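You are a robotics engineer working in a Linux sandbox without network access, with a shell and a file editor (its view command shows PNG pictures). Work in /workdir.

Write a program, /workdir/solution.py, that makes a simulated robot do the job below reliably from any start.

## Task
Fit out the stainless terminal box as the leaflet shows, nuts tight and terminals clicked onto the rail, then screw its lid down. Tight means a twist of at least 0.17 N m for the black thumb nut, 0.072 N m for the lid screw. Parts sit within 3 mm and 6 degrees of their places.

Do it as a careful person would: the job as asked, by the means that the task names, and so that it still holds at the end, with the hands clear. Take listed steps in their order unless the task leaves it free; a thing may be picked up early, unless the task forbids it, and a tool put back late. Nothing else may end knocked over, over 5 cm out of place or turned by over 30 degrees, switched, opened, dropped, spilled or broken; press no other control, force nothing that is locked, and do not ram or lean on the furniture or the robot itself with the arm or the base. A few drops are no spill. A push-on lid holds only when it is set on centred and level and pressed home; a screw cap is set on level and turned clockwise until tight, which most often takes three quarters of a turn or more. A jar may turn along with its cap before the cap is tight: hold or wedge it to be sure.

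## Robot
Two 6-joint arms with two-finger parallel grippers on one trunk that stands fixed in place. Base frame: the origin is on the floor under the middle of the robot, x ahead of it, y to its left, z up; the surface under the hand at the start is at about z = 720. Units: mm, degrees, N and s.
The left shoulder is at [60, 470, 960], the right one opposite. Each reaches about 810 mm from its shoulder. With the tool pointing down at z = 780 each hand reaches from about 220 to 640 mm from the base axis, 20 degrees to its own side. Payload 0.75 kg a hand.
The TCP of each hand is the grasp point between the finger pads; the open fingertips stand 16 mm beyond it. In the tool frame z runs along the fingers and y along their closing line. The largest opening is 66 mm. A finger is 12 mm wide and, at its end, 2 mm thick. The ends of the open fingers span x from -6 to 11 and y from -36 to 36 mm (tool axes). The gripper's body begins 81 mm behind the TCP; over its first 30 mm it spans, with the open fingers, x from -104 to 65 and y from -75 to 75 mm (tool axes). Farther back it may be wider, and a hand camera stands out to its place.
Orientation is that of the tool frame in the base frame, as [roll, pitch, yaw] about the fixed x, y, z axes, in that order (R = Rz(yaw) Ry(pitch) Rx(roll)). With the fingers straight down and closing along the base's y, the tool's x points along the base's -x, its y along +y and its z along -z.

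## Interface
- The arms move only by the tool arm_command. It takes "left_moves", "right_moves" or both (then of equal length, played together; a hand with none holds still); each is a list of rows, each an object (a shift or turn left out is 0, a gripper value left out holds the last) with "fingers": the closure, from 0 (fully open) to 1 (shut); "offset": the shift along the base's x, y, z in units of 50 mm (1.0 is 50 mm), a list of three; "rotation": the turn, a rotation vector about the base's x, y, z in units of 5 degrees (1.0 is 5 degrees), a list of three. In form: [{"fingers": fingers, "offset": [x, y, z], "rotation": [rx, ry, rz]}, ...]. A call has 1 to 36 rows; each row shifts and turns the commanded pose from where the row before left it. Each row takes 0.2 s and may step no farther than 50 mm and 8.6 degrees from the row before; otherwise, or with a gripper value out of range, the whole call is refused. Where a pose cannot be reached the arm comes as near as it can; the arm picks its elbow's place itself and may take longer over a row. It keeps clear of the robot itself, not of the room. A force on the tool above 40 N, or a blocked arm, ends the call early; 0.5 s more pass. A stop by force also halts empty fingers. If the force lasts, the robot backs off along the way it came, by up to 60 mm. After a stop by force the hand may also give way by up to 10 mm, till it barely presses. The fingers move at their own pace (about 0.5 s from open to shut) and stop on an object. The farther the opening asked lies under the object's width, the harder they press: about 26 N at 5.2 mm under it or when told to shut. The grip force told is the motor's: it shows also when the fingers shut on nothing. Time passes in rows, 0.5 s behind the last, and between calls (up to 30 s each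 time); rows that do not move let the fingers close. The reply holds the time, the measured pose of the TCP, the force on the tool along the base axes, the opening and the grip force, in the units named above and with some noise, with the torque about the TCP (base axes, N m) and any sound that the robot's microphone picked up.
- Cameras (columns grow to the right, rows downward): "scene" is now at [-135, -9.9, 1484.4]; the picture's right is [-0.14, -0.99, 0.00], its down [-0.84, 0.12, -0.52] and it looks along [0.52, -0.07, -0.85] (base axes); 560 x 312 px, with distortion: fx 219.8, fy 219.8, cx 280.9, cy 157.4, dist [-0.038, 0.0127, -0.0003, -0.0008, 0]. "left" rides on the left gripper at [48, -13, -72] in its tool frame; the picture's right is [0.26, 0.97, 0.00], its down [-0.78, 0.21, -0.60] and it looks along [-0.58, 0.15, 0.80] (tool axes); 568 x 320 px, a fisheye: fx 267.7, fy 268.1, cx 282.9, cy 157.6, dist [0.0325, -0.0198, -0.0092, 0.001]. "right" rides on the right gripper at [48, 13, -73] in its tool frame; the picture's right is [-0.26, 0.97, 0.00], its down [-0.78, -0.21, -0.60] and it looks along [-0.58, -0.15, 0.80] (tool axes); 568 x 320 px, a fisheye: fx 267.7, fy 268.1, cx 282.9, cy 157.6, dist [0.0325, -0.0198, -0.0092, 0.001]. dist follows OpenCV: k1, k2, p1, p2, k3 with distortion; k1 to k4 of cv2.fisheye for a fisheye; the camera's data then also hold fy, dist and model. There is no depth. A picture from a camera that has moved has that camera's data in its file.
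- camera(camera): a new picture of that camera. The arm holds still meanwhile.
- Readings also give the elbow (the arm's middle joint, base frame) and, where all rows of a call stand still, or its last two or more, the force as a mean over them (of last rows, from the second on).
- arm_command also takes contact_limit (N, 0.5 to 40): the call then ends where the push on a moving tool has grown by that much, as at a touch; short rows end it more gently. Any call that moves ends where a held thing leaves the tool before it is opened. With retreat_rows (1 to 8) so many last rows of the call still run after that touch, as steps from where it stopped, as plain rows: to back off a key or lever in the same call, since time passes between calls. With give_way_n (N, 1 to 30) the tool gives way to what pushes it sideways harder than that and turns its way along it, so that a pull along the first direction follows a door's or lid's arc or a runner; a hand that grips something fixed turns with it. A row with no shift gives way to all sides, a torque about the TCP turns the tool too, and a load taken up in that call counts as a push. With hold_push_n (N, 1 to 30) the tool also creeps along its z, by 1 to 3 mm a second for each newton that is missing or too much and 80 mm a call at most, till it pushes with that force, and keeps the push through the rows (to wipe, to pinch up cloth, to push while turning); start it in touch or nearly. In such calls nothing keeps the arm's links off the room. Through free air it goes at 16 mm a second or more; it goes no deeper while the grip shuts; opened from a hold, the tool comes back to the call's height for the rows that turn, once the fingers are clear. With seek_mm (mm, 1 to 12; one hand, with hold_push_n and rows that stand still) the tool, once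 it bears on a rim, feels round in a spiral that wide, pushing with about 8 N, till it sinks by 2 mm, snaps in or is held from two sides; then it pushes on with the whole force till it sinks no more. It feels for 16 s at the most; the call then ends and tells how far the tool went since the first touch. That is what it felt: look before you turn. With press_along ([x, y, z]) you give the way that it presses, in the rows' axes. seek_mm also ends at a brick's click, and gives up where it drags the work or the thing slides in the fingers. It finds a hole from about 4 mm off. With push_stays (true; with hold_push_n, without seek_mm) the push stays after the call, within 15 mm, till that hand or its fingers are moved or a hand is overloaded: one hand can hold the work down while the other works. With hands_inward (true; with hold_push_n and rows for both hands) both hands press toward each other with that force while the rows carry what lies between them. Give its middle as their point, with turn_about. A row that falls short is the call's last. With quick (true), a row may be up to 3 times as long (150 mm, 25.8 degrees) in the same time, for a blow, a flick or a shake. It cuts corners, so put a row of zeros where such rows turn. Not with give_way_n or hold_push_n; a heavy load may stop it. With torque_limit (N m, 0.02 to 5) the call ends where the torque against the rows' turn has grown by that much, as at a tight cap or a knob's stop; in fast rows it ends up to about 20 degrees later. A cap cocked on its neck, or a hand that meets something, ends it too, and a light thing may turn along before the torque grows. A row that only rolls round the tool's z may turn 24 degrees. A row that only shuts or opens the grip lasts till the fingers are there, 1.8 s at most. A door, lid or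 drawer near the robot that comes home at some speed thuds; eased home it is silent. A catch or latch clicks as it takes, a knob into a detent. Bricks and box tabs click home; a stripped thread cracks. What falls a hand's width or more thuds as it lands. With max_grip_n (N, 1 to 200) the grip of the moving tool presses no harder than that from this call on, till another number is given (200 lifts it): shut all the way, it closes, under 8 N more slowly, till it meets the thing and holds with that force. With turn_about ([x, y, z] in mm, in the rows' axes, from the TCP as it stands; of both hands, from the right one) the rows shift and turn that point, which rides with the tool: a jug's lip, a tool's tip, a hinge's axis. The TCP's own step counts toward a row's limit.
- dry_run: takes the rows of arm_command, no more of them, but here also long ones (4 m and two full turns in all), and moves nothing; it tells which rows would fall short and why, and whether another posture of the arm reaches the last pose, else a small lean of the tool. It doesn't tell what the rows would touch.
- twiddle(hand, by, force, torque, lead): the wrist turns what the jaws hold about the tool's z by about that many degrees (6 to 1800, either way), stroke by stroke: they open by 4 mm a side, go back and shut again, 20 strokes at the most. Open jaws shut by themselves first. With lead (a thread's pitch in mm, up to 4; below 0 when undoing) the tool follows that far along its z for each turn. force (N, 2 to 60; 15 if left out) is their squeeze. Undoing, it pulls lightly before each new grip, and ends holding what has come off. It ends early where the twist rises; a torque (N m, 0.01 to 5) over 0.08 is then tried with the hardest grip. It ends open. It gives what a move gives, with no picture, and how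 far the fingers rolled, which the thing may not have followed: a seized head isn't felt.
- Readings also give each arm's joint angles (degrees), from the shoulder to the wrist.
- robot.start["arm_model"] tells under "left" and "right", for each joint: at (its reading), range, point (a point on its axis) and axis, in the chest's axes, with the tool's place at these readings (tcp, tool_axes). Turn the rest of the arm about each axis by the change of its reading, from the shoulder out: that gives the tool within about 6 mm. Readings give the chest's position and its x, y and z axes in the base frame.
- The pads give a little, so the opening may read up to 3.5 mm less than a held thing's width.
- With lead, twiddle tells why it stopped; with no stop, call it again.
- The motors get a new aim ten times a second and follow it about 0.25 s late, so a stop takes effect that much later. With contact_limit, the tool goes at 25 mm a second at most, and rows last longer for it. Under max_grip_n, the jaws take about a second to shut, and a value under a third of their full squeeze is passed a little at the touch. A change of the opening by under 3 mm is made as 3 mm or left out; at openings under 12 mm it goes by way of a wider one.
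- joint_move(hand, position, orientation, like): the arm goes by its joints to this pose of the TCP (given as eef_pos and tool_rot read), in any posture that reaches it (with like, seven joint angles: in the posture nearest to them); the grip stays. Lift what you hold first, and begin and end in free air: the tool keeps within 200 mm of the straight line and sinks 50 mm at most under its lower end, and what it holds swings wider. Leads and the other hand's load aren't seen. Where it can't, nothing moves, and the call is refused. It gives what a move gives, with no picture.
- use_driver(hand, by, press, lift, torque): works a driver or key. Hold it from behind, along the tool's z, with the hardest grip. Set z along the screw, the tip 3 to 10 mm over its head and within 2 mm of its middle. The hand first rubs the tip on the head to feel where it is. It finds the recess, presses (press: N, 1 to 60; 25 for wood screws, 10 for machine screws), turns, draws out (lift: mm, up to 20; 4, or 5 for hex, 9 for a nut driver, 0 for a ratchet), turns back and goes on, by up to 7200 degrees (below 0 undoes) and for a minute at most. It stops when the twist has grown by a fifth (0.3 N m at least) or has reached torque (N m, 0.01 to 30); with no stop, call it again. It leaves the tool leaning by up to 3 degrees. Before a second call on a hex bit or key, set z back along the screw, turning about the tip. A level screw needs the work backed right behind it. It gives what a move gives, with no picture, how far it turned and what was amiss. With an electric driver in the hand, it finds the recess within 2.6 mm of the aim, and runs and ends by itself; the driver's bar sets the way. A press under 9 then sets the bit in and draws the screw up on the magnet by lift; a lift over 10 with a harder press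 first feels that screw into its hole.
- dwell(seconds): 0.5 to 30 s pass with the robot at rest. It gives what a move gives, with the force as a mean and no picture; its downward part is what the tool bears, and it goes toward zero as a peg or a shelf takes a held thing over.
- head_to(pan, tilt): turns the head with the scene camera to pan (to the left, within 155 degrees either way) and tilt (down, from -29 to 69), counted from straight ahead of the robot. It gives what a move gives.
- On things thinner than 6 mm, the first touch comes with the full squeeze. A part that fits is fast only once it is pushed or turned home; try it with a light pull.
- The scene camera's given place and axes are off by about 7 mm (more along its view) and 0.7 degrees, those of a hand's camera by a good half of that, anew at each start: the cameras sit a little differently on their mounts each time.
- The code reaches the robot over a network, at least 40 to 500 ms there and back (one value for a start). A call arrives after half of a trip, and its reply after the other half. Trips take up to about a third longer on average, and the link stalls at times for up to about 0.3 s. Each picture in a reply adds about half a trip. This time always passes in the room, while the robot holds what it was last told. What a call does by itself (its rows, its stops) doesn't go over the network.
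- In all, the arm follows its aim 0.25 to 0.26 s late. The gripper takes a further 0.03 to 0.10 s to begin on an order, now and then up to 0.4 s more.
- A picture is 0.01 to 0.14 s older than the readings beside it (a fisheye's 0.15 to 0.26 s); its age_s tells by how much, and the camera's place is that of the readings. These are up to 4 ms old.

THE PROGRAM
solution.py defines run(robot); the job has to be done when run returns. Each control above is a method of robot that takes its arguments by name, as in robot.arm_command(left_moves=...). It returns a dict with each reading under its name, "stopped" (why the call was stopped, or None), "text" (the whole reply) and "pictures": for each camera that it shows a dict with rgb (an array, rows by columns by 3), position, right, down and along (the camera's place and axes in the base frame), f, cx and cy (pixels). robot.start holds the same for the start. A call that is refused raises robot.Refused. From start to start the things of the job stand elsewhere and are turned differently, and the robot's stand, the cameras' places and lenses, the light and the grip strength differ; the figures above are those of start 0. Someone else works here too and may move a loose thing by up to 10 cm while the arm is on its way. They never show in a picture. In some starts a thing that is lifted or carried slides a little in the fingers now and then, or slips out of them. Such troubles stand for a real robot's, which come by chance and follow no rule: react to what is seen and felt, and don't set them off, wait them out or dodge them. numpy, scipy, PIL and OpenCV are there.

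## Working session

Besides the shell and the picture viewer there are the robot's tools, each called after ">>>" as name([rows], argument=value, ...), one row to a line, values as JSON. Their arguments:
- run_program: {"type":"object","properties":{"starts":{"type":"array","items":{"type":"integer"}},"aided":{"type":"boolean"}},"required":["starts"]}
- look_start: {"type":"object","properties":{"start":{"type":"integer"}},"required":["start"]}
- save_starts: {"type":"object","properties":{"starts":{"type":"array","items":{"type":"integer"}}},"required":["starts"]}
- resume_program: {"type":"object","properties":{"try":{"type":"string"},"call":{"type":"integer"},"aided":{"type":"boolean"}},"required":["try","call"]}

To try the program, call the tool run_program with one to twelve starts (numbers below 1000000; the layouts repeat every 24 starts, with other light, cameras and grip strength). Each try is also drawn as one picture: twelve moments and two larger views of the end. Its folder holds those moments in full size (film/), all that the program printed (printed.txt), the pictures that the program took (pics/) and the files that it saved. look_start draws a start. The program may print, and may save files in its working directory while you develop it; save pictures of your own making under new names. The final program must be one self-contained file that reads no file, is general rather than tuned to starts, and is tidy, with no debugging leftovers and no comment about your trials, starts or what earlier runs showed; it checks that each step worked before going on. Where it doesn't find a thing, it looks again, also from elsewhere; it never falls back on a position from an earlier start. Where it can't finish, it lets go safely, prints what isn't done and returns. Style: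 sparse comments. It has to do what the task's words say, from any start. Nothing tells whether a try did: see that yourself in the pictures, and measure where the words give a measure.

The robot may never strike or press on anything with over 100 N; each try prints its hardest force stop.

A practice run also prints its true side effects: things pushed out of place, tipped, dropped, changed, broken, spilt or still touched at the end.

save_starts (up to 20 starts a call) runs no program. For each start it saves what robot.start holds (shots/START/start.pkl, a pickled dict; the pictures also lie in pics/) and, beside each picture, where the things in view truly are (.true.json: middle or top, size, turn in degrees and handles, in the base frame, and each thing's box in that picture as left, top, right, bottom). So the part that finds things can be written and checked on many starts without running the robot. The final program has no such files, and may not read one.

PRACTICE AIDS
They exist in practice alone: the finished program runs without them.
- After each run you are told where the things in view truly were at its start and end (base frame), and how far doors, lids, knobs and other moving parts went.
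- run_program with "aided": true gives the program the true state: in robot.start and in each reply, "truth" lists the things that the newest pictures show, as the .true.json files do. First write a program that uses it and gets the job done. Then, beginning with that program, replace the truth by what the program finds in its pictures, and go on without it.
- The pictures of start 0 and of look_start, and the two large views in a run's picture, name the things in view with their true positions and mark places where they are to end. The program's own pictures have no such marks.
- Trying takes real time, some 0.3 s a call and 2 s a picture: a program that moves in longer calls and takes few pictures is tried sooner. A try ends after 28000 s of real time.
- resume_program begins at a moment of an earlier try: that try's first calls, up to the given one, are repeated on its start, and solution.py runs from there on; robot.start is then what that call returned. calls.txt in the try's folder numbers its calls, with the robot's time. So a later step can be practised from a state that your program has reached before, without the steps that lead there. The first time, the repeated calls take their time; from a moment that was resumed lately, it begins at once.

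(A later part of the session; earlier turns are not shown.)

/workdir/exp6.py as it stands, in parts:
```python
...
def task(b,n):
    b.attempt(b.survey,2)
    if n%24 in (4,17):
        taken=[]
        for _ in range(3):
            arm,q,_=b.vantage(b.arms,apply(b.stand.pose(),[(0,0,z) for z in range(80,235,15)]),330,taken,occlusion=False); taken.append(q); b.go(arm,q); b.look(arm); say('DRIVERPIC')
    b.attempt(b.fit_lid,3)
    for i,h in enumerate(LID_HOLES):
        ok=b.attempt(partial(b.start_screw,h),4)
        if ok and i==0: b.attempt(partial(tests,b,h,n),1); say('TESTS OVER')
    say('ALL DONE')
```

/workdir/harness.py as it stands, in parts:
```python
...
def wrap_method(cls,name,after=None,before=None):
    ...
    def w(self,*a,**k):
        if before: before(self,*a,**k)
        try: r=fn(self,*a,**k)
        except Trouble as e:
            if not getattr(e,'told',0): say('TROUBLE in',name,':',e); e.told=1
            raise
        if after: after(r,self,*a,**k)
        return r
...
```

```bash
cd /workdir; grep -E "LATERAL|PROBE|TROUBLE|STROKE" runs/020_start28/log.txt | cut -c1-330
```

```text
132 738  STROKE left cost 0.8 span 180 gcost 0.0 lean 0
141 753 LATERAL 1 15 [0.31 -0.95 -0.00] 0:3.8/0.1/15.3 2:3.6/3.9/15.3 4:4.2/3.9/15.6 6:1.4/5.6/15.6
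155 776 LATERAL 1 0 [0.31 -0.95 -0.00] 0:1.6/-0.0/7.8 3:10.1/0.1/7.8 6:2.7/0.2/7.8 9:3.6/0.4/7.8 12:7.7/0.5/7.8 15:9.1/0.6/7.8 18:17.5/3.4/7.8 21:13.7/4.5/7.5 stopped stopped in row 3 (left hand): the held thing left 
166 793 LATERAL -1 15 [-0.31 0.95 0.00] 0:-2.3/-0.1/15.0 2:-1.0/2.4/15.0 4:1.0/2.6/15.0 6:6.0/2.8/15.0
182 818 LATERAL -1 0 [-0.30 0.95 0.00] 0:-6.3/0.0/7.5 3:8.0/0.3/7.5 6:1.2/1.4/7.5 9:8.2/1.6/7.5 12:4.8/1.8/7.5 15:10.0/2.0/7.5 18:10.2/2.2/7.5 21:19.4/3.6/7.5 24:18.2/3.9/7.5 27:21.7/7.5/7.5 stopped stopped in row 4 (left hand): the arm was blocked;
194 837 PROBE decay 0 step 7.6 lim 0 lag [0.46 0.26 0.16 0.16] turned 60 w 7.5 M0 -0.02 M [0.12, 0.13, 0.11, 0.12]
202 850 PROBE decay 15 step 7.6 lim 0 lag [0.47 0.44 0.43 0.44] turned 60 w 15.3 M0 0.01 M [0.05, 0.08, 0.05, 0.07]
210 864 PROBE decay 0 step 7.6 lim 0 lag [0.44 0.24 0.19 0.19] turned 60 w 7.5 M0 -0.02 M [0.13, 0.1, 0.07, 0.06]
218 877 PROBE decay 15 step 7.6 lim 0 lag [0.37 0.28 0.28 0.28] turned 60 w 15.3 M0 -0.03 M [0.07, 0.1, 0.08, 0.04]
226 891 PROBE decay 0 step 7.6 lim 0 lag [0.55 0.39 0.36 0.36] turned 60 w 7.8 M0 0.03 M [0.19, 0.1, 0.07, 0.06]
234 904 PROBE decay 15 step 7.6 lim 0 lag [0.11 0.01 0.02 0.02] turned 60 w 14.6 M0 0.01 M [0.05, 0.05, 0.07, 0.06]
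241 917 PROBE decay 0 step 7.6 lim 0 lag [0.26 0.09 0.09 0.09] turned 60 w 7.5 M0 -0.03 M [0.15, 0.08, 0.06, 0.05]
248 930 PROBE decay 15 step 7.6 lim 0 lag [0.20 0.06 0.06 0.05] turned 60 w 15.3 M0 -0.07 M [0.03, 0.03, 0.04, 0.07]
257 944 PROBE decay 0 step 7.6 lim 0 lag [0.54 0.13 0.13 0.03] turned 60 w 7.8 M0 0.05 M [0.15, 0.1, 0.04, 0.06]
264 956 PROBE decay 15 step 7.6 lim 0 lag [-0.09 -0.19 -0.24 -0.24] turned 60 w 15.0 M0 0.07 M [0.02, 0.05, 0.02, 0.0]
270 966 PROBE ladder 0 step 7.6 lim 0.04 TORQUE turned 8 w 7.8 M0 0.0 M []
277 976 PROBE ladder 0 step 7.6 lim 0.06 TORQUE turned 22 w 7.8 M0 -0.02 M []
282 988 PROBE ladder 0 step 7.6 lim 0.08 lag [0.52] turned 60 w 7.5 M0 -0.04 M [0.15]
286 999 PROBE ladder 0 step 7.6 lim 0.1 lag [0.30] turned 60 w 7.8 M0 -0.04 M [0.13]
290 1010 PROBE ladder 0 step 7.6 lim 0.12 lag [0.64] turned 60 w 7.5 M0 -0.03 M [0.12]
295 1020 PROBE ladder 15 step 7.6 lim 0.02 lag [0.64] turned 60 w 15.3 M0 -0.02 M [0.07]
300 1032 PROBE ladder 15 step 7.6 lim 0.04 lag [0.25] turned 60 w 15.3 M0 -0.02 M [0.08]
305 1047 PROBE ladder 0 step 3 lim 0.04 lag [0.26] turned 60 w 7.1 M0 0.05 M [0.14]
312 1060 PROBE ladder 0 step 3 lim 0.06 TORQUE turned 17 w 7.8 M0 -0.02 M []
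319 1073 PROBE ladder 0 step 3 lim 0.08 TORQUE turned 23 w 7.5 M0 -0.05 M []
324 1090 PROBE ladder 0 step 3 lim 0.1 lag [0.21] turned 60 w 7.1 M0 -0.01 M [0.15]
329 1105 PROBE ladder 0 step 3 lim 0.12 lag [0.62] turned 60 w 7.1 M0 -0.02 M [0.18]
```

```bash
cd /workdir && cat sm.py; for s in 27 28 33 34 35 36 38 41 43 44; do echo "== $s"; grep -E "STEP|DONE|TROUBLE|OVER|SWEEP|DRAG|MAKE|PEER" runs/019_start$s/log.txt | grep -v "^[0-9]* [0-9]* STEP" | sed 's/lags.*//; s/TROUBLE in/!/; s/start_screw/ss/' | cut -c1-90 | tr '\n' ';'; echo; done
```

```text
import sys,glob,re
# short summary of logs: sm.py RUN [pattern]
pat=sys.argv[2] if len(sys.argv)>2 else 'DONE|TROUBLE|GAVE|missing|Error|REFUSED|TEXT'
for f in sorted(glob.glob(f'runs/{sys.argv[1]}*/log.txt'),key=lambda f:int(f.split('start')[1].split('/')[0])):
    out=[re.sub(r'\s+',' ',l.split(' lags')[0].strip())[:int(sys.argv[3]) if len(sys.argv)>3 else 110] for l in open(f) if re.search(pat,l) and 'so far' not in l]
    print('##',f.split('/')[1],' ; '.join(out))
== 27
74 189 DONE fit_lid ;123 280 DONE ss (-108, 63) ;291 632 TESTS OVER;344 729 DONE ss (108, -63) ;344 729  MAKE ROOM lid screw False;417 840 DONE ss (108, 63) ;417 840  MAKE ROOM lid screw False;420 852  MAKE ROOM lid screw False;589 1087 DONE ss (-108, -63) ;589 1087 ALL DONE;
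== 28
79 253 DONE fit_lid ;130 364 DONE ss (-108, 63) ;270 735 TESTS OVER;352 875 ! ss : the lid screw has tipped over;418 986 DONE ss (108, -63) ;471 1100 DONE ss (108, 63) ;473 1103  MAKE ROOM lid screw False;
== 33
77 215 DONE fit_lid ;135 320 DONE ss (-108, 63) ;302 650 ! lift_clear : stopped in row 2 (left hand): the force on the tool passed its limi;302 650 TESTS OVER;356 736 DONE ss (108, -63) ;431 863 DONE ss (108, 63) ;447 895  MAKE ROOM lid screw True;449 899  PEER [207 -413 725] True;476 945 DONE ss (-108, -63) ;476 945 ALL DONE;
== 34
74 232 DONE fit_lid ;108 293 DONE ss (-108, 63) ;225 620 TESTS OVER;256 679 DONE ss (108, -63) ;333 817 DONE ss (108, 63) ;333 817  MAKE ROOM lid screw False;376 891 DONE ss (-108, -63) ;376 891 ALL DONE;
== 35
74 222 DONE fit_lid ;204 451 DONE ss (-108, 63) ;322 748 TESTS OVER;389 866 DONE ss (108, -63) ;470 1022 DONE ss (108, 63) ;470 1022  MAKE ROOM lid screw False;473 1038  MAKE ROOM lid screw False;
== 36
52 169  PEER [553 458 725] True;77 208 DONE fit_lid ;156 338 DONE ss (-108, 63) ;294 630 TESTS OVER;407 787 DONE ss (108, -63) ;464 872 DONE ss (108, 63) ;519 964 DONE ss (-108, -63) ;519 964 ALL DONE;
== 38
75 232 DONE fit_lid ;75 232  MAKE ROOM lid screw False;130 341 DONE ss (-108, 63) ;286 731 TESTS OVER;286 731  MAKE ROOM lid screw False;291 748  PEER [503 -292 725] True;355 864 DONE ss (108, -63) ;357 866  MAKE ROOM lid screw False;383 915  PEER [434 -453 725] True;447 1024 DONE ss (108, 63) ;447 1024  MAKE ROOM lid screw False;496 1115 DONE ss (-108, -63) ;496 1115 ALL DONE;
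== 41
77 203 DONE fit_lid ;120 279 DONE ss (-108, 63) ;286 716 TESTS OVER;317 767 DONE ss (108, -63) ;317 767  MAKE ROOM lid screw False;391 884 ! ss : the lid screw has tipped over;443 969 DONE ss (108, 63) ;450 987  PEER [534 83 725] True;450 987  MAKE ROOM lid screw False;453 1003  MAKE ROOM lid screw False;527 1120 DONE ss (-108, -63) ;527 1120 ALL DONE;
== 43
70 205 DONE fit_lid ;135 319 DONE ss (-108, 63) ;302 674 TESTS OVER;359 766 DONE ss (108, -63) ;439 888 DONE ss (108, 63) ;439 888  MAKE ROOM lid screw False;546 1038 DONE ss (-108, -63) ;546 1038 ALL DONE;
== 44
78 223 DONE fit_lid ;212 450 ! insert : the lid screw does not go in;273 548 DONE ss (-108, 63) ;392 840 TESTS OVER;456 927 ! ss : the lid screw has tipped over;484 973 ! pick : the fingers missed the lid screw;499 993 ! pick : the fingers missed the lid screw;514 1013 ! pick : the fingers missed the lid screw;545 1067 DONE ss (108, 63) ;545 1067  MAKE ROOM lid screw False;
```

```bash
cd /workdir && cat src/i_hand.py
```

```text
# ---------------------------------------------------------------- looking round, taking and setting down

class Handler(Bench):
    """Moves the hands over the bench."""

    def __init__(self, robot):
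        super().__init__(robot)
        self.random = np.random.default_rng(0)
        self.lenses = {a: View(robot.start["pictures"][a.side], a.camera, [(finger_model(66.0), a.tool)]) for a in self.arms}
        self.open_area = {a: ~grow(view.blind, 9) & view.inside(view.grid, 16) for a, view in self.lenses.items()}

    def terrain(self, *but):
        return Terrain([t for t in self.known() if t not in but and all(t is not a.held for a in self.arms)], self.box)

    def go(self, arm, q, rest=2):
        """Takes an arm to a posture in free air, with the other one parked."""
        self.park(arm)
        arm.follow(route(self.terrain(), arm, q), rest, learn=True)
        if not arm.anchored:
            arm.anchor()

    def park(self, but=None):
        for arm in self.arms:
            if arm is not but and np.abs(arm.q - arm.home).max() > 8:
                arm.follow(route(self.terrain(), arm, arm.home), learn=True)

    def begin(self):
        """Parks the arms and finds the box, first with the head, then with each hand."""
        for arm in self.arms:
            arm.follow(list(eased(arm.q, arm.q - (0, 9, 0, 0, 0, 0))) + list(eased(arm.q - (0, 9, 0, 0, 0, 0), arm.home)), 1)
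            arm.anchor()
        for pan, tilt, widen in ((0, 52, 1), (-10, 58, 1.3), (10, 46, 1.6), (0, 60, 2)):
            self.robot.head_to(pan=pan, tilt=tilt)
            self.overview(self.robot.camera(camera="scene")["pictures"]["scene"], widen)
            if all(t.parent for t in self.fixtures):
                break
        else:
            raise Trouble("the box and its neighbours are not to be seen")
        for arm in self.arms[::-1]:
            self.calibrate(arm)

    def calibrate(self, arm):
        """Views the box from several sides, which tells how the arm's readings are off."""
        points, views, saved = apply(self.box.pose(), BOX.model.corners[:48:2]), [], None
        for _ in range(8):
            if arm.sightings >= 3:
                return
            _, q, _ = self.vantage([arm], points, 380 if arm.sightings else 430, [v.q for v in views], 0 if arm.sightings else 275, False)
            self.go(arm, q)
            saved = saved or self.belief.save()
            views.append(self.snap(arm))
            fits = self.agreement(views, saved)
            if not all(fits):
                order = max((views[i:] + views[:i] for i in range(len(views))), key=lambda order: sum(self.agreement(order, saved)))
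                fits = self.agreement(order, saved)
            arm.sightings = np.count_nonzero(fits)
            arm.moved(views[-1].q)
        if arm.sightings < 3:
            self.belief.restore(saved)
            arm.moved(views[-1].q)
            arm.sightings = 0
            raise Trouble(f"the {arm.side} camera does not make out the box")

    def agreement(self, views, saved):
        """How well the box fits in each view, taken in turn from a saved belief."""
        self.belief.restore(saved)
        fits = []
        for view in views:
            view.arm.moved(view.q)
            self.check_fingers(view)
            fits.append(track(view, self.box, BOX.model, self.screens(view, self.box), 0.47, budget=60000, keep=8) or 0)
        return fits

    def vantage(self, arms, points, reach, taken=(), height=0, occlusion=True):
        """An arm and posture from which the camera sees many of the points, and which ones."""
        terrain, n, options = self.terrain(), 2500, []
        for arm in arms:
            R = downward(*self.random.uniform((-180, -14, -30), (180, 14, 50), (n, 3)).T)
            mark = arm.camera.local[:3, 3] + np.outer(self.random.uniform(0.6, 0.9, n) * reach, (-0.33, 0, 0.94))
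            T = tools_at(points[self.random.integers(len(points), size=n)], R, mark)
            q = arm.solve(T)
            q = q[within_range(q) & (T[:, 2, 3] > TABLE + height)]
            q = q[strain(q) < 1.5]
            q = q[terrain.free(arm, q, 66, Terrain.WIDE)[0]][:400]
            eyes, lens = arm.poses(q) @ arm.camera.local, self.lenses[arm]
            Q = (points - eyes[:, None, :3, 3]) @ eyes[:, :3, :3]
            U = np.clip(lens.pixels(Q), 0, lens.size - 1).astype(int)
            far = np.linalg.norm(Q, axis=2)
            seen = self.open_area[arm][U[..., 1], U[..., 0]] & (far < reach) & (eyes[:, None, 2, 3] - points[:, 2] > 0.55 * far)
            worth = 1 / (1 + (np.abs(q - arm.q) * (2, 2, 2, 1, 1, 1)).max(1, initial=0) / 300)
            for old in taken:
                worth *= np.minimum(0.2 + np.abs(q - old).max(1, initial=0) / 70, 1)
            for i in np.argsort(-worth * seen.sum(1))[:10]:
                for model, I in [(TRUNK, np.eye(4))] + [(t.model, inv(t.pose())) for t in self.fixtures] if occlusion else ():
                    seen[i] &= model.entry(apply(I, eyes[i, :3, 3]), (points - eyes[i, :3, 3]) @ I[:3, :3].T) > 0.99
                options.append((worth[i] * seen[i].sum(), arm, q[i], seen[i]))
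        if not options:
            raise Trouble("no place to look from")
        return max(options, key=lambda o: o[0])[1:]

    def search(self, done, reach, near=None):
        """Looks over the bench, or round a place on it, until done() holds."""
        points = bench_top(self.box.pose(), 24, 8)
        points = points[(points[:, 0] > 180) & (self.terrain().above(points, 0) > -2)] + (0, 0, 3)
        weight = apply(inv(self.box.pose()), points)[:, 0] > -290
        points = points[weight if near is None else np.linalg.norm(points[:, :2] - near[:2], axis=1) < 140]
        for _ in range(30):
            if done() or len(points) < 3:
                break
            arm, q, seen = self.vantage(self.arms, points, reach)
            if seen.sum() < 3:
                break
            arm.opening = 66
            self.go(arm, q)
            self.look(arm, find=True)
            points = points[~seen]
        return done()

    def peer(self, place, radius, done, first=()):
        """Looks at one place on the bench from a few sides, until done() holds."""
        points, taken = np.c_[circle(*place[:2], radius, 8), np.full(8, TABLE + 4)], []
        while len(taken) < 3 and not done():
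            arm, q, seen = self.vantage(self.arms, points, 240 + 1.5 * radius + 30 * len(taken), taken)
            taken.append(q)
            if seen.any():
                arm.opening = 66
                self.go(arm, q)
                self.look(arm, first, find=True)
        self.hints = [h for h in self.hints if np.linalg.norm(h[1][:2] - place[:2]) > radius + 20]
        return done()

    def hover(self, terrain, arm, T, distance):
        """A posture short of a tool pose from which the way to it is straight and free."""
        for slant in (1, 0.5, 0):
            away = unit(EZ * (1 - slant) - slant * T[:3, 2])
            path = arm.solve(np.array([pose(away * d) @ T for d in np.linspace(8, distance, 6)]))
            if within_range(path, 4).all() and terrain.passable(arm, path, Terrain.TIGHT):
                return path[-1]
        return ladder(arm, arm.solve(T))[2]

    def pick(self, thing, move):
        """Takes a part; False where it turns out to lie otherwise than was planned for."""
        arm, grasp, terrain = move.arm, move.grasp, self.terrain(thing)
        planned = thing.pose() @ move.twin @ grasp.approach
        arm.opening = grasp.opening
        q = self.hover(terrain, arm, planned, 50)
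        arm.opening = 66 if terrain.free(arm, q[None], 66, Terrain.ROOMY)[0][0] else grasp.opening
        thing.failures += 1
        self.go(arm, q)
        self.look(arm, [thing], find=True)
        if thing.parent is None:
            return False
        thing.local = thing.local @ min(thing.kind.twins, key=lambda t: np.linalg.norm(gap(thing.pose() @ t @ grasp.approach, planned)))
        T = thing.pose() @ grasp.approach
        off = np.abs(gap(T, planned)).max()
        if off > 15 or off > 3 and not np.isfinite(self.terrain(thing).rate(arm, T, grasp.opening, roll=0.7)):
            return False
        arm.jaws(grasp.opening)
        way = arm.pose()[:3, 3] - T[:3, 3]
        arm.line(pose(way * 0.35) @ T, learn=True)
        arm.settle(pose(way * 0.35) @ T, 1.5, 2.5, 2, tries=3)
        if thing.kind is SCREW:
            self.straddle(arm, thing, grasp)
        else:
            arm.line(T, 8)
            arm.settle(T, 1.3, 1.3, 2, learn=False)
        before = inv(grasp.tool) @ grasp.approach @ thing.within(arm.tool)
        arm.jaws(0)
        if not grasp.width - (5 if grasp.square else 25) < arm.width < grasp.width + 3 or arm.width < 1:
            arm.jaws(min(66, grasp.opening + 4))
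            arm.line(pose(way) @ T)
            thing.loosen(spread(4, 4, 0, 0, 0, 10))
            raise Trouble(f"the fingers missed the {thing}")
        self.take(arm, thing, grasp, before)
        arm.line(shift(z=12) @ arm.pose())
        thing.failures -= 1
        return True

    def straddle(self, arm, screw, grasp):
        """Sets the fingertips on the table on both sides of a screw's head."""
        arm.line(shift(z=4) @ screw.pose() @ grasp.approach, 8)
        self.glance(arm, screw)
        T = screw.pose() @ grasp.approach
        arm.settle(shift(z=2) @ T, 0.7, 1.5, 2, learn=False)
        arm.follow([arm.toward(T, TIP, np.array([0.5, 0.5, 1, 2, 2, 2]))], 1, push=-(0.7 if grasp.square else 1.2) * EZ)
        self.glance(arm, screw)

    def glance(self, arm, thing):
        view = self.snap(arm)
        track(view, thing, thing.model, self.screens(view, thing), 0.4)

    def take(self, arm, thing, grasp, before):
        """The fingers have centred and squared the part along their closing line."""
        thing.attach(arm.tool, spread(0.5, 10, 0.5, 10, 1.5, 10))
        thing.local = before
        if grasp.square:
            thing.pin(inv(grasp.tool), 1e3, 0.4, 1e3, 1.5, 1e3, 1.0)
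        arm.held, arm.grasp, arm.load, arm.holding_width = thing, grasp, thing.kind.mass, arm.width
        thing.handled = True

    def gauge(self, arm):
        """Views a held screw against the bare mat, since it may have tilted in the fingers."""
        screw, terrain, n = arm.held, self.terrain(), 3000
        spots = bench_top(self.box.pose(), 15, 50)
        spots = spots[terrain.above(spots, 4) > -2]
        eye = arm.camera.local[:3, 3]
        mark = eye + np.outer(self.random.uniform(150, 240, n), unit(TIP - eye))
        q = arm.solve(tools_at(spots[self.random.integers(len(spots), size=n)], downward(*self.random.uniform((-180, -12, -5), (180, 12, 40), (n, 3)).T), mark))
        q = q[within_range(q)]
        q = q[terrain.free(arm, q, arm.width, Terrain.WIDE)[0]]
        if not len(q):
            raise Trouble(f"no place to view the {screw}")
        self.go(arm, q[(np.abs(q - arm.q).max(1) + 20 * strain(q)).argmin()])
        screw.loosen(spread(1.3, 0.1, 1.3, 1, 7, 1))
        if not self.look(arm, [screw]).get(screw):
            raise Trouble(f"the {screw} lies badly in the fingers")

    def recheck(self, arm, *others):
        """Finds how the held part lies in the fingers now, since it may have slid."""
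        thing = arm.held
        if arm.width < arm.holding_width - 3 and arm.width < 0.5 * arm.grasp.width:
            raise Trouble(f"the {thing} has left the fingers")
        for slide, twist in [(0.4, 1)] if thing.kind is SCREW else [(1.0, 2.5), (4, 10)]:
            thing.loosen(spread(slide, 0.1, slide, twist / 3, twist, twist / 6))
            if self.look(arm, [*others, thing]).get(thing):
                return True
        return False

    def let_go(self, arm, parent, opening):
        thing = arm.held
        thing.attach(parent, spread(0, 0))
        arm.held, arm.load = None, 0.0
        arm.jaws(opening)

    def back_off(self, arm, thing, distance=50):
        arm.line(arm.poses(self.hover(self.terrain(thing), arm, arm.pose(), distance)), rest=1)

    def set_down(self, arm, place):
        """Leaves the held part on the table."""
        thing, terrain = arm.held, self.terrain()

        def tool():
            for local in (thing.local, inv(arm.grasp.tool)):
                T = place @ inv(local)
                T[2, 3] += TABLE - apply(T @ thing.local, thing.model.corners)[:, 2].min()
                if np.isfinite(terrain.rate(arm, shift(z=1) @ T, arm.grasp.opening)):
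                    break
            return T

        for _ in range(3):
            self.go(arm, arm.solve(shift(z=30) @ tool()))
            self.recheck(arm)
            self.discover(self.view)
            terrain = self.terrain()
            if terrain.vacant(thing.kind, place[None], 0)[0]:
                break
            place = free_stage(terrain, arm, thing)
        else:
            raise Trouble(f"no room for the {thing}")
        T = tool()
        arm.line(shift(z=5) @ T)
        arm.settle(shift(z=5) @ T, 3, 3, 2, tries=2, learn=False)
        for _ in range(3):
            arm.line(shift(z=-2) @ T)
            if arm.pose()[2, 3] < T[2, 3] + 1:
                break
        self.let_go(arm, self.world, arm.grasp.opening)
        thing.loosen(spread(2, 2, 20, 30, 30, 4 if arm.grasp.square else 15))
        thing.pin(thing.kind.nearest_rest(thing.local), 1e3, 1e3, 0.15, 0.2, 0.2, 1e3)
        self.back_off(arm, thing)
        self.look(arm, [thing], find=True)

    def locate(self, choices, count=1):
        """Makes sure that the places of so many of these parts are known."""
        def found():
            return sum(t.parent is not None for t in choices) >= count

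        radius = choices[0].model.radius
        for near, reach in [(t.last_seen, 330) for t in choices if t.parent is None and t.last_seen is not None][:2] + [(None, 380), (None, 280)]:
            if found() or any(self.peer(place, radius, found) for place in self.suspects(choices[0])[:3]) or self.search(found, reach, near):
                return
        if not any(self.peer(place, radius, found) for place in self.suspects(choices[0])):
            raise Trouble(f"no {choices[0]} is to be seen")

    def fetch(self, choices, ends, grasps=None):
        """Gets one of some like parts into a hand that can bring it to one of the endings, which ends(terrain) rates."""
        for _ in range(14):
            self.locate(choices)
            terrains = {t: self.terrain(t) for t in choices if t.parent is not None}
            moves = {t: plan(terrain, self.arms, t, ends(terrain), grasps) for t, terrain in terrains.items()}
            thing = min(moves, key=lambda t: min(moves[t].cost, 500) - 50 * t.handled + 30 * t.failures)
            move = moves[thing]
            if not np.isfinite(move.cost):
                self.free_up(thing, ends, grasps)
            elif self.pick(thing, move):
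                if move.final:
                    return move
                self.set_down(move.arm, move.place)
        raise Trouble(f"no good grasp on the {thing}")

    def free_up(self, thing, ends, grasps):
        """Moves a part that cannot be taken to its goal as it lies, or one that is in its way."""
        terrain = self.terrain(thing)
        thing.failures += 1
        if self.make_room(thing, ends, grasps):
            return
        if np.isfinite(graspable(terrain, self.arms, thing.kind, thing.pose())):
            raise Trouble(f"the {thing} cannot be brought to its place")
        move = plan_skew(terrain, self.arms, thing, self.random) if thing.kind.mass < 0.05 else None
        if move and np.isfinite(move.cost):
            if self.pick(thing, move):
                self.set_down(move.arm, move.place)
        elif thing.kind in (NUT, SCREW):
            self.sweep(thing, terrain)
        else:
            self.drag(thing)
        thing.failures = 0

    def make_room(self, thing, ends, grasps):
        others = [t for t in self.parts if t.parent is self.world and t is not thing and t.kind is not SCREW]
        for other in sorted(others, key=lambda t: np.linalg.norm(t.middle() - thing.middle()))[:5]:
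            terrain = self.terrain(thing, other)
            move = plan(terrain, self.arms, thing, ends(terrain), grasps)
            if np.isfinite(move.cost) and self.put_aside(other, [thing.pose()] + [move.place] * (not move.final), thing.model.radius):
                return True
        return False

    def put_aside(self, thing, poses, radius):
        """Carries a part away from some places, if it can."""
        terrain = self.terrain(thing)
        stages = terrain.stages(thing.kind, 30, 40)
        for T in poses:
            stages = stages[np.linalg.norm(stages[:, :3, 3] - T[:3, 3], axis=1) > (radius + thing.model.radius) / 2 + 70]
        move = plan(terrain, self.arms, thing, endings(terrain, self.arms, thing.kind, stages)) if len(stages) else None
        if move is None or not np.isfinite(move.cost):
            return False
        if self.pick(thing, move):
            self.set_down(move.arm, stages[move.place] if move.final else move.place)
        return True

    def sweep(self, thing, later):
        """Pushes a small part out of a tight place with a terminal that is held on end."""
        brooms, terrain, middle = [t for t in self.terminals if not t.fitted], self.terrain(thing), thing.middle()
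        sweeps = plan_sweeps(terrain, later, self.arms, thing) if brooms else []
        ends = np.array([cost + rating(terrain, self.arms, np.array([pose(way * f) @ T for f in np.linspace(0, 1, 5)]), SWEEPING, spare=0).max(0)
                         for cost, T, way in sweeps])
        if not np.isfinite(ends).any():
            near = [t for t in self.parts if t.parent is self.world and t is not thing and t.kind is not SCREW and np.linalg.norm(t.middle() - middle) < 200]
            if not any(self.put_aside(t, [thing.pose()], 250) for t in sorted(near, key=lambda t: np.linalg.norm(t.middle() - middle))):
                raise Trouble(f"the {thing} is out of reach")
            return
        move = self.fetch([t for t in brooms if t.parent] or brooms, lambda _: ends, SWEEPING)
        arm, (_, start, way) = move.arm, sweeps[move.place]
        self.go(arm, arm.solve(shift(z=35) @ start @ inv(arm.held.local)))
        self.recheck(arm, thing)
        if thing.parent and np.linalg.norm(thing.middle() - middle) < 10:
            T = pose(thing.middle() - middle) @ start @ inv(arm.held.local)
            T[2, 3] += TABLE - apply(T @ arm.held.local, TERMINAL.model.corners)[:, 2].min()
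            self.slide(arm, T, way, 1.0)
            thing.local = pose(way) @ thing.local
            thing.forget()
            self.lift_clear(arm)
        self.set_down(arm, free_stage(self.terrain(), arm, arm.held))

    def slide(self, arm, T, way, press):
        """Comes down to a tool pose and goes along the table from there, pressing down."""
        arm.line(shift(z=4) @ T, learn=True)
        arm.settle(shift(z=4) @ T, 2, 2, 3, tries=2, learn=False)
        path = arm.solve(np.array([pose(way * f) @ T for f in np.r_[0, 0, 0, np.linspace(0, 1, 14 + int(np.linalg.norm(way) / 20))]]))
        arm.follow(path, 2, push=press * (np.outer(np.arange(len(path)) > 3, unit(way) / 2) - EZ))
        arm.follow([arm.q], 1)

    def drag(self, thing):
        terrain, middle = self.terrain(thing), thing.middle()
        cost, arm, T, way = plan_drag(terrain, self.arms, thing, self.random)
        if not np.isfinite(cost):
            raise Trouble(f"the {thing} is out of reach")
        arm.jaws(0)
        self.go(arm, self.hover(terrain, arm, T, 35))
        self.look(arm, [thing])
        if thing.parent is None or np.linalg.norm(thing.middle() - middle) > 12:
            return
        self.slide(arm, pose(thing.middle() - middle) @ T, way, 4.0)
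        thing.local = pose(way) @ thing.local
        self.back_off(arm, thing)
        thing.forget()

    def lift_clear(self, arm):
        arm.follow(climb(ladder(arm, arm.q)[:3]), 1)
        arm.anchor()

    def recover(self):
        """After trouble: brings the hands into free air and empties them."""
        for arm in self.arms:
            thing = arm.held
            if thing is None and arm.width < 60 and arm.opening < 3:
                arm.jaws(min(66, arm.width + 8))
            if not self.terrain().passable(arm, [arm.q], Terrain.WIDE) or not arm.anchored:
                self.lift_clear(arm)
            if thing is None:
                continue
            arm.jaws(0)
            if arm.width < max(0.5 * arm.grasp.width, arm.holding_width - 8):
                thing.forget()
                arm.held, arm.load = None, 0.0
                arm.jaws(66)
            else:
                self.set_down(arm, free_stage(self.terrain(), arm, thing))
```

```bash
cd /workdir && sed -n '/STEP fit_lid/,/DONE fit_lid/p' runs/019_start35/log.txt | cut -c1-200 | tail -32; grep "TRUE" runs/019_start35/log.txt | awk '{print $3,$4,$5,$6,$7,$8,$9,$10,$11}' | uniq -c | tail -22
```

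```text
48 178 STEP fit_lid
48 178  PICK lid [585 411 738] left cost 0.8 lean 15 w 15 final True square True
49 185   go l [1 48 66 -13 70 -71] [-0.3 2.6 -0.3 -0.0 0.1 0.0]
50 185   look l 0.6s fing 0.99/0/170 lid 0.95/8/248 mount 0.98/6/128 
51 188    jaws 26.0 -> 26.0 0.0N
52 189    line [-0.2 2.4 1.1 0.3 0.1 0.2]
53 190    settle True [-0.0 1.2 0.7 0.3 0.0 0.2]
54 192    line [-0.4 1.0 1.0 0.1 0.0 0.3]
54 192    settle True [-0.4 1.0 1.0 0.1 0.0 0.3]
55 193    jaws 0.0 -> 15.8 31.1N
56 194    line [-2.6 0.3 -6.9 0.3 0.8 0.1]
57 201   go l [-46 56 40 -9 74 -131] [-1.7 -1.6 -1.8 0.3 -0.1 -0.4]
58 201   TRUE nless lid [464 -2 832] y90 t0
58 201   look l 0.6s lid 0.89/3/132 rail 0.96/0/42 grey  0.92/2/142 red t 0.87/1/54 inhand [0.1 -0.1 1.0 -0.0 -0.0 0.0]
59 204    line [0.1 -0.4 0.1 -0.1 -0.2 0.0]
59 204    settle True [0.1 -0.4 1.1 -0.1 -0.2 0.0]
60 204   TRUE nless lid [466 -1 818] y90 t0
60 204   look l 0.6s lid 0.88/2/134 rail 0.83/1/58 grey  0.84/0/150 inhand [0.3 -0.0 1.1 -0.0 -0.2 0.2]
63 208    settle True [-0.4 -0.1 -0.7 0.3 0.1 0.1]
66 212   lower to 4.0: True h 4.5 [-0.1 -0.4 4.5 -0.1 -0.1 0.1]
68 214   lower to 0.0: True h 0.4 [-0.2 -0.4 0.4 0.1 -0.1 0.0]
71 219   press (6, 12): False
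72 220    jaws 26.0 -> 25.8 0.1N
73 222    line [-1.0 0.6 -4.3 0.1 0.5 0.0]
74 222   TRUE nless lid [465 -1 804] y90 t0
74 222   look l 0.6s fing 0.89/1/168 lid 0.91/2/149 rail 0.92/0/93 mount 0.72/0/35 blue  1.00/1/47 grey  0.91/0/141 red t 0.88/0/59 
74 222   CHECK lid [0.4 0.2 0.5 0.1 -0.1 0.2]
74 222 DONE fit_lid lags [-0.09 0.13 -0.09 -0.10 0.27 -0.01] [0.12 0.08 -0.08 -0.26 -0.01 -0.20]
      1 TRUE nless lid [464 -2 832] y90 t0 
      1 TRUE nless lid [466 -1 818] y90 t0 
     32 TRUE nless lid [465 -1 804] y90 t0 
      7 TRUE nless lid [465 0 804] y90 t0 
      2 TRUE nless lid [465 -1 804] y90 t0 
      3 TRUE nless lid [465 0 804] y90 t0 
      1 TRUE nless lid [465 -1 804] y90 t0 
      1 TRUE nless lid [465 0 804] y90 t0 
      5 TRUE nless lid [465 -1 804] y90 t0 
     30 TRUE nless lid [466 -4 812] y89 t3 
      1 TRUE nless lid [467 -5 812] y89 t4 
     12 TRUE nless lid [466 -4 812] y89 t3 
      3 TRUE nless lid [464 -2 811] y90 t3 
```

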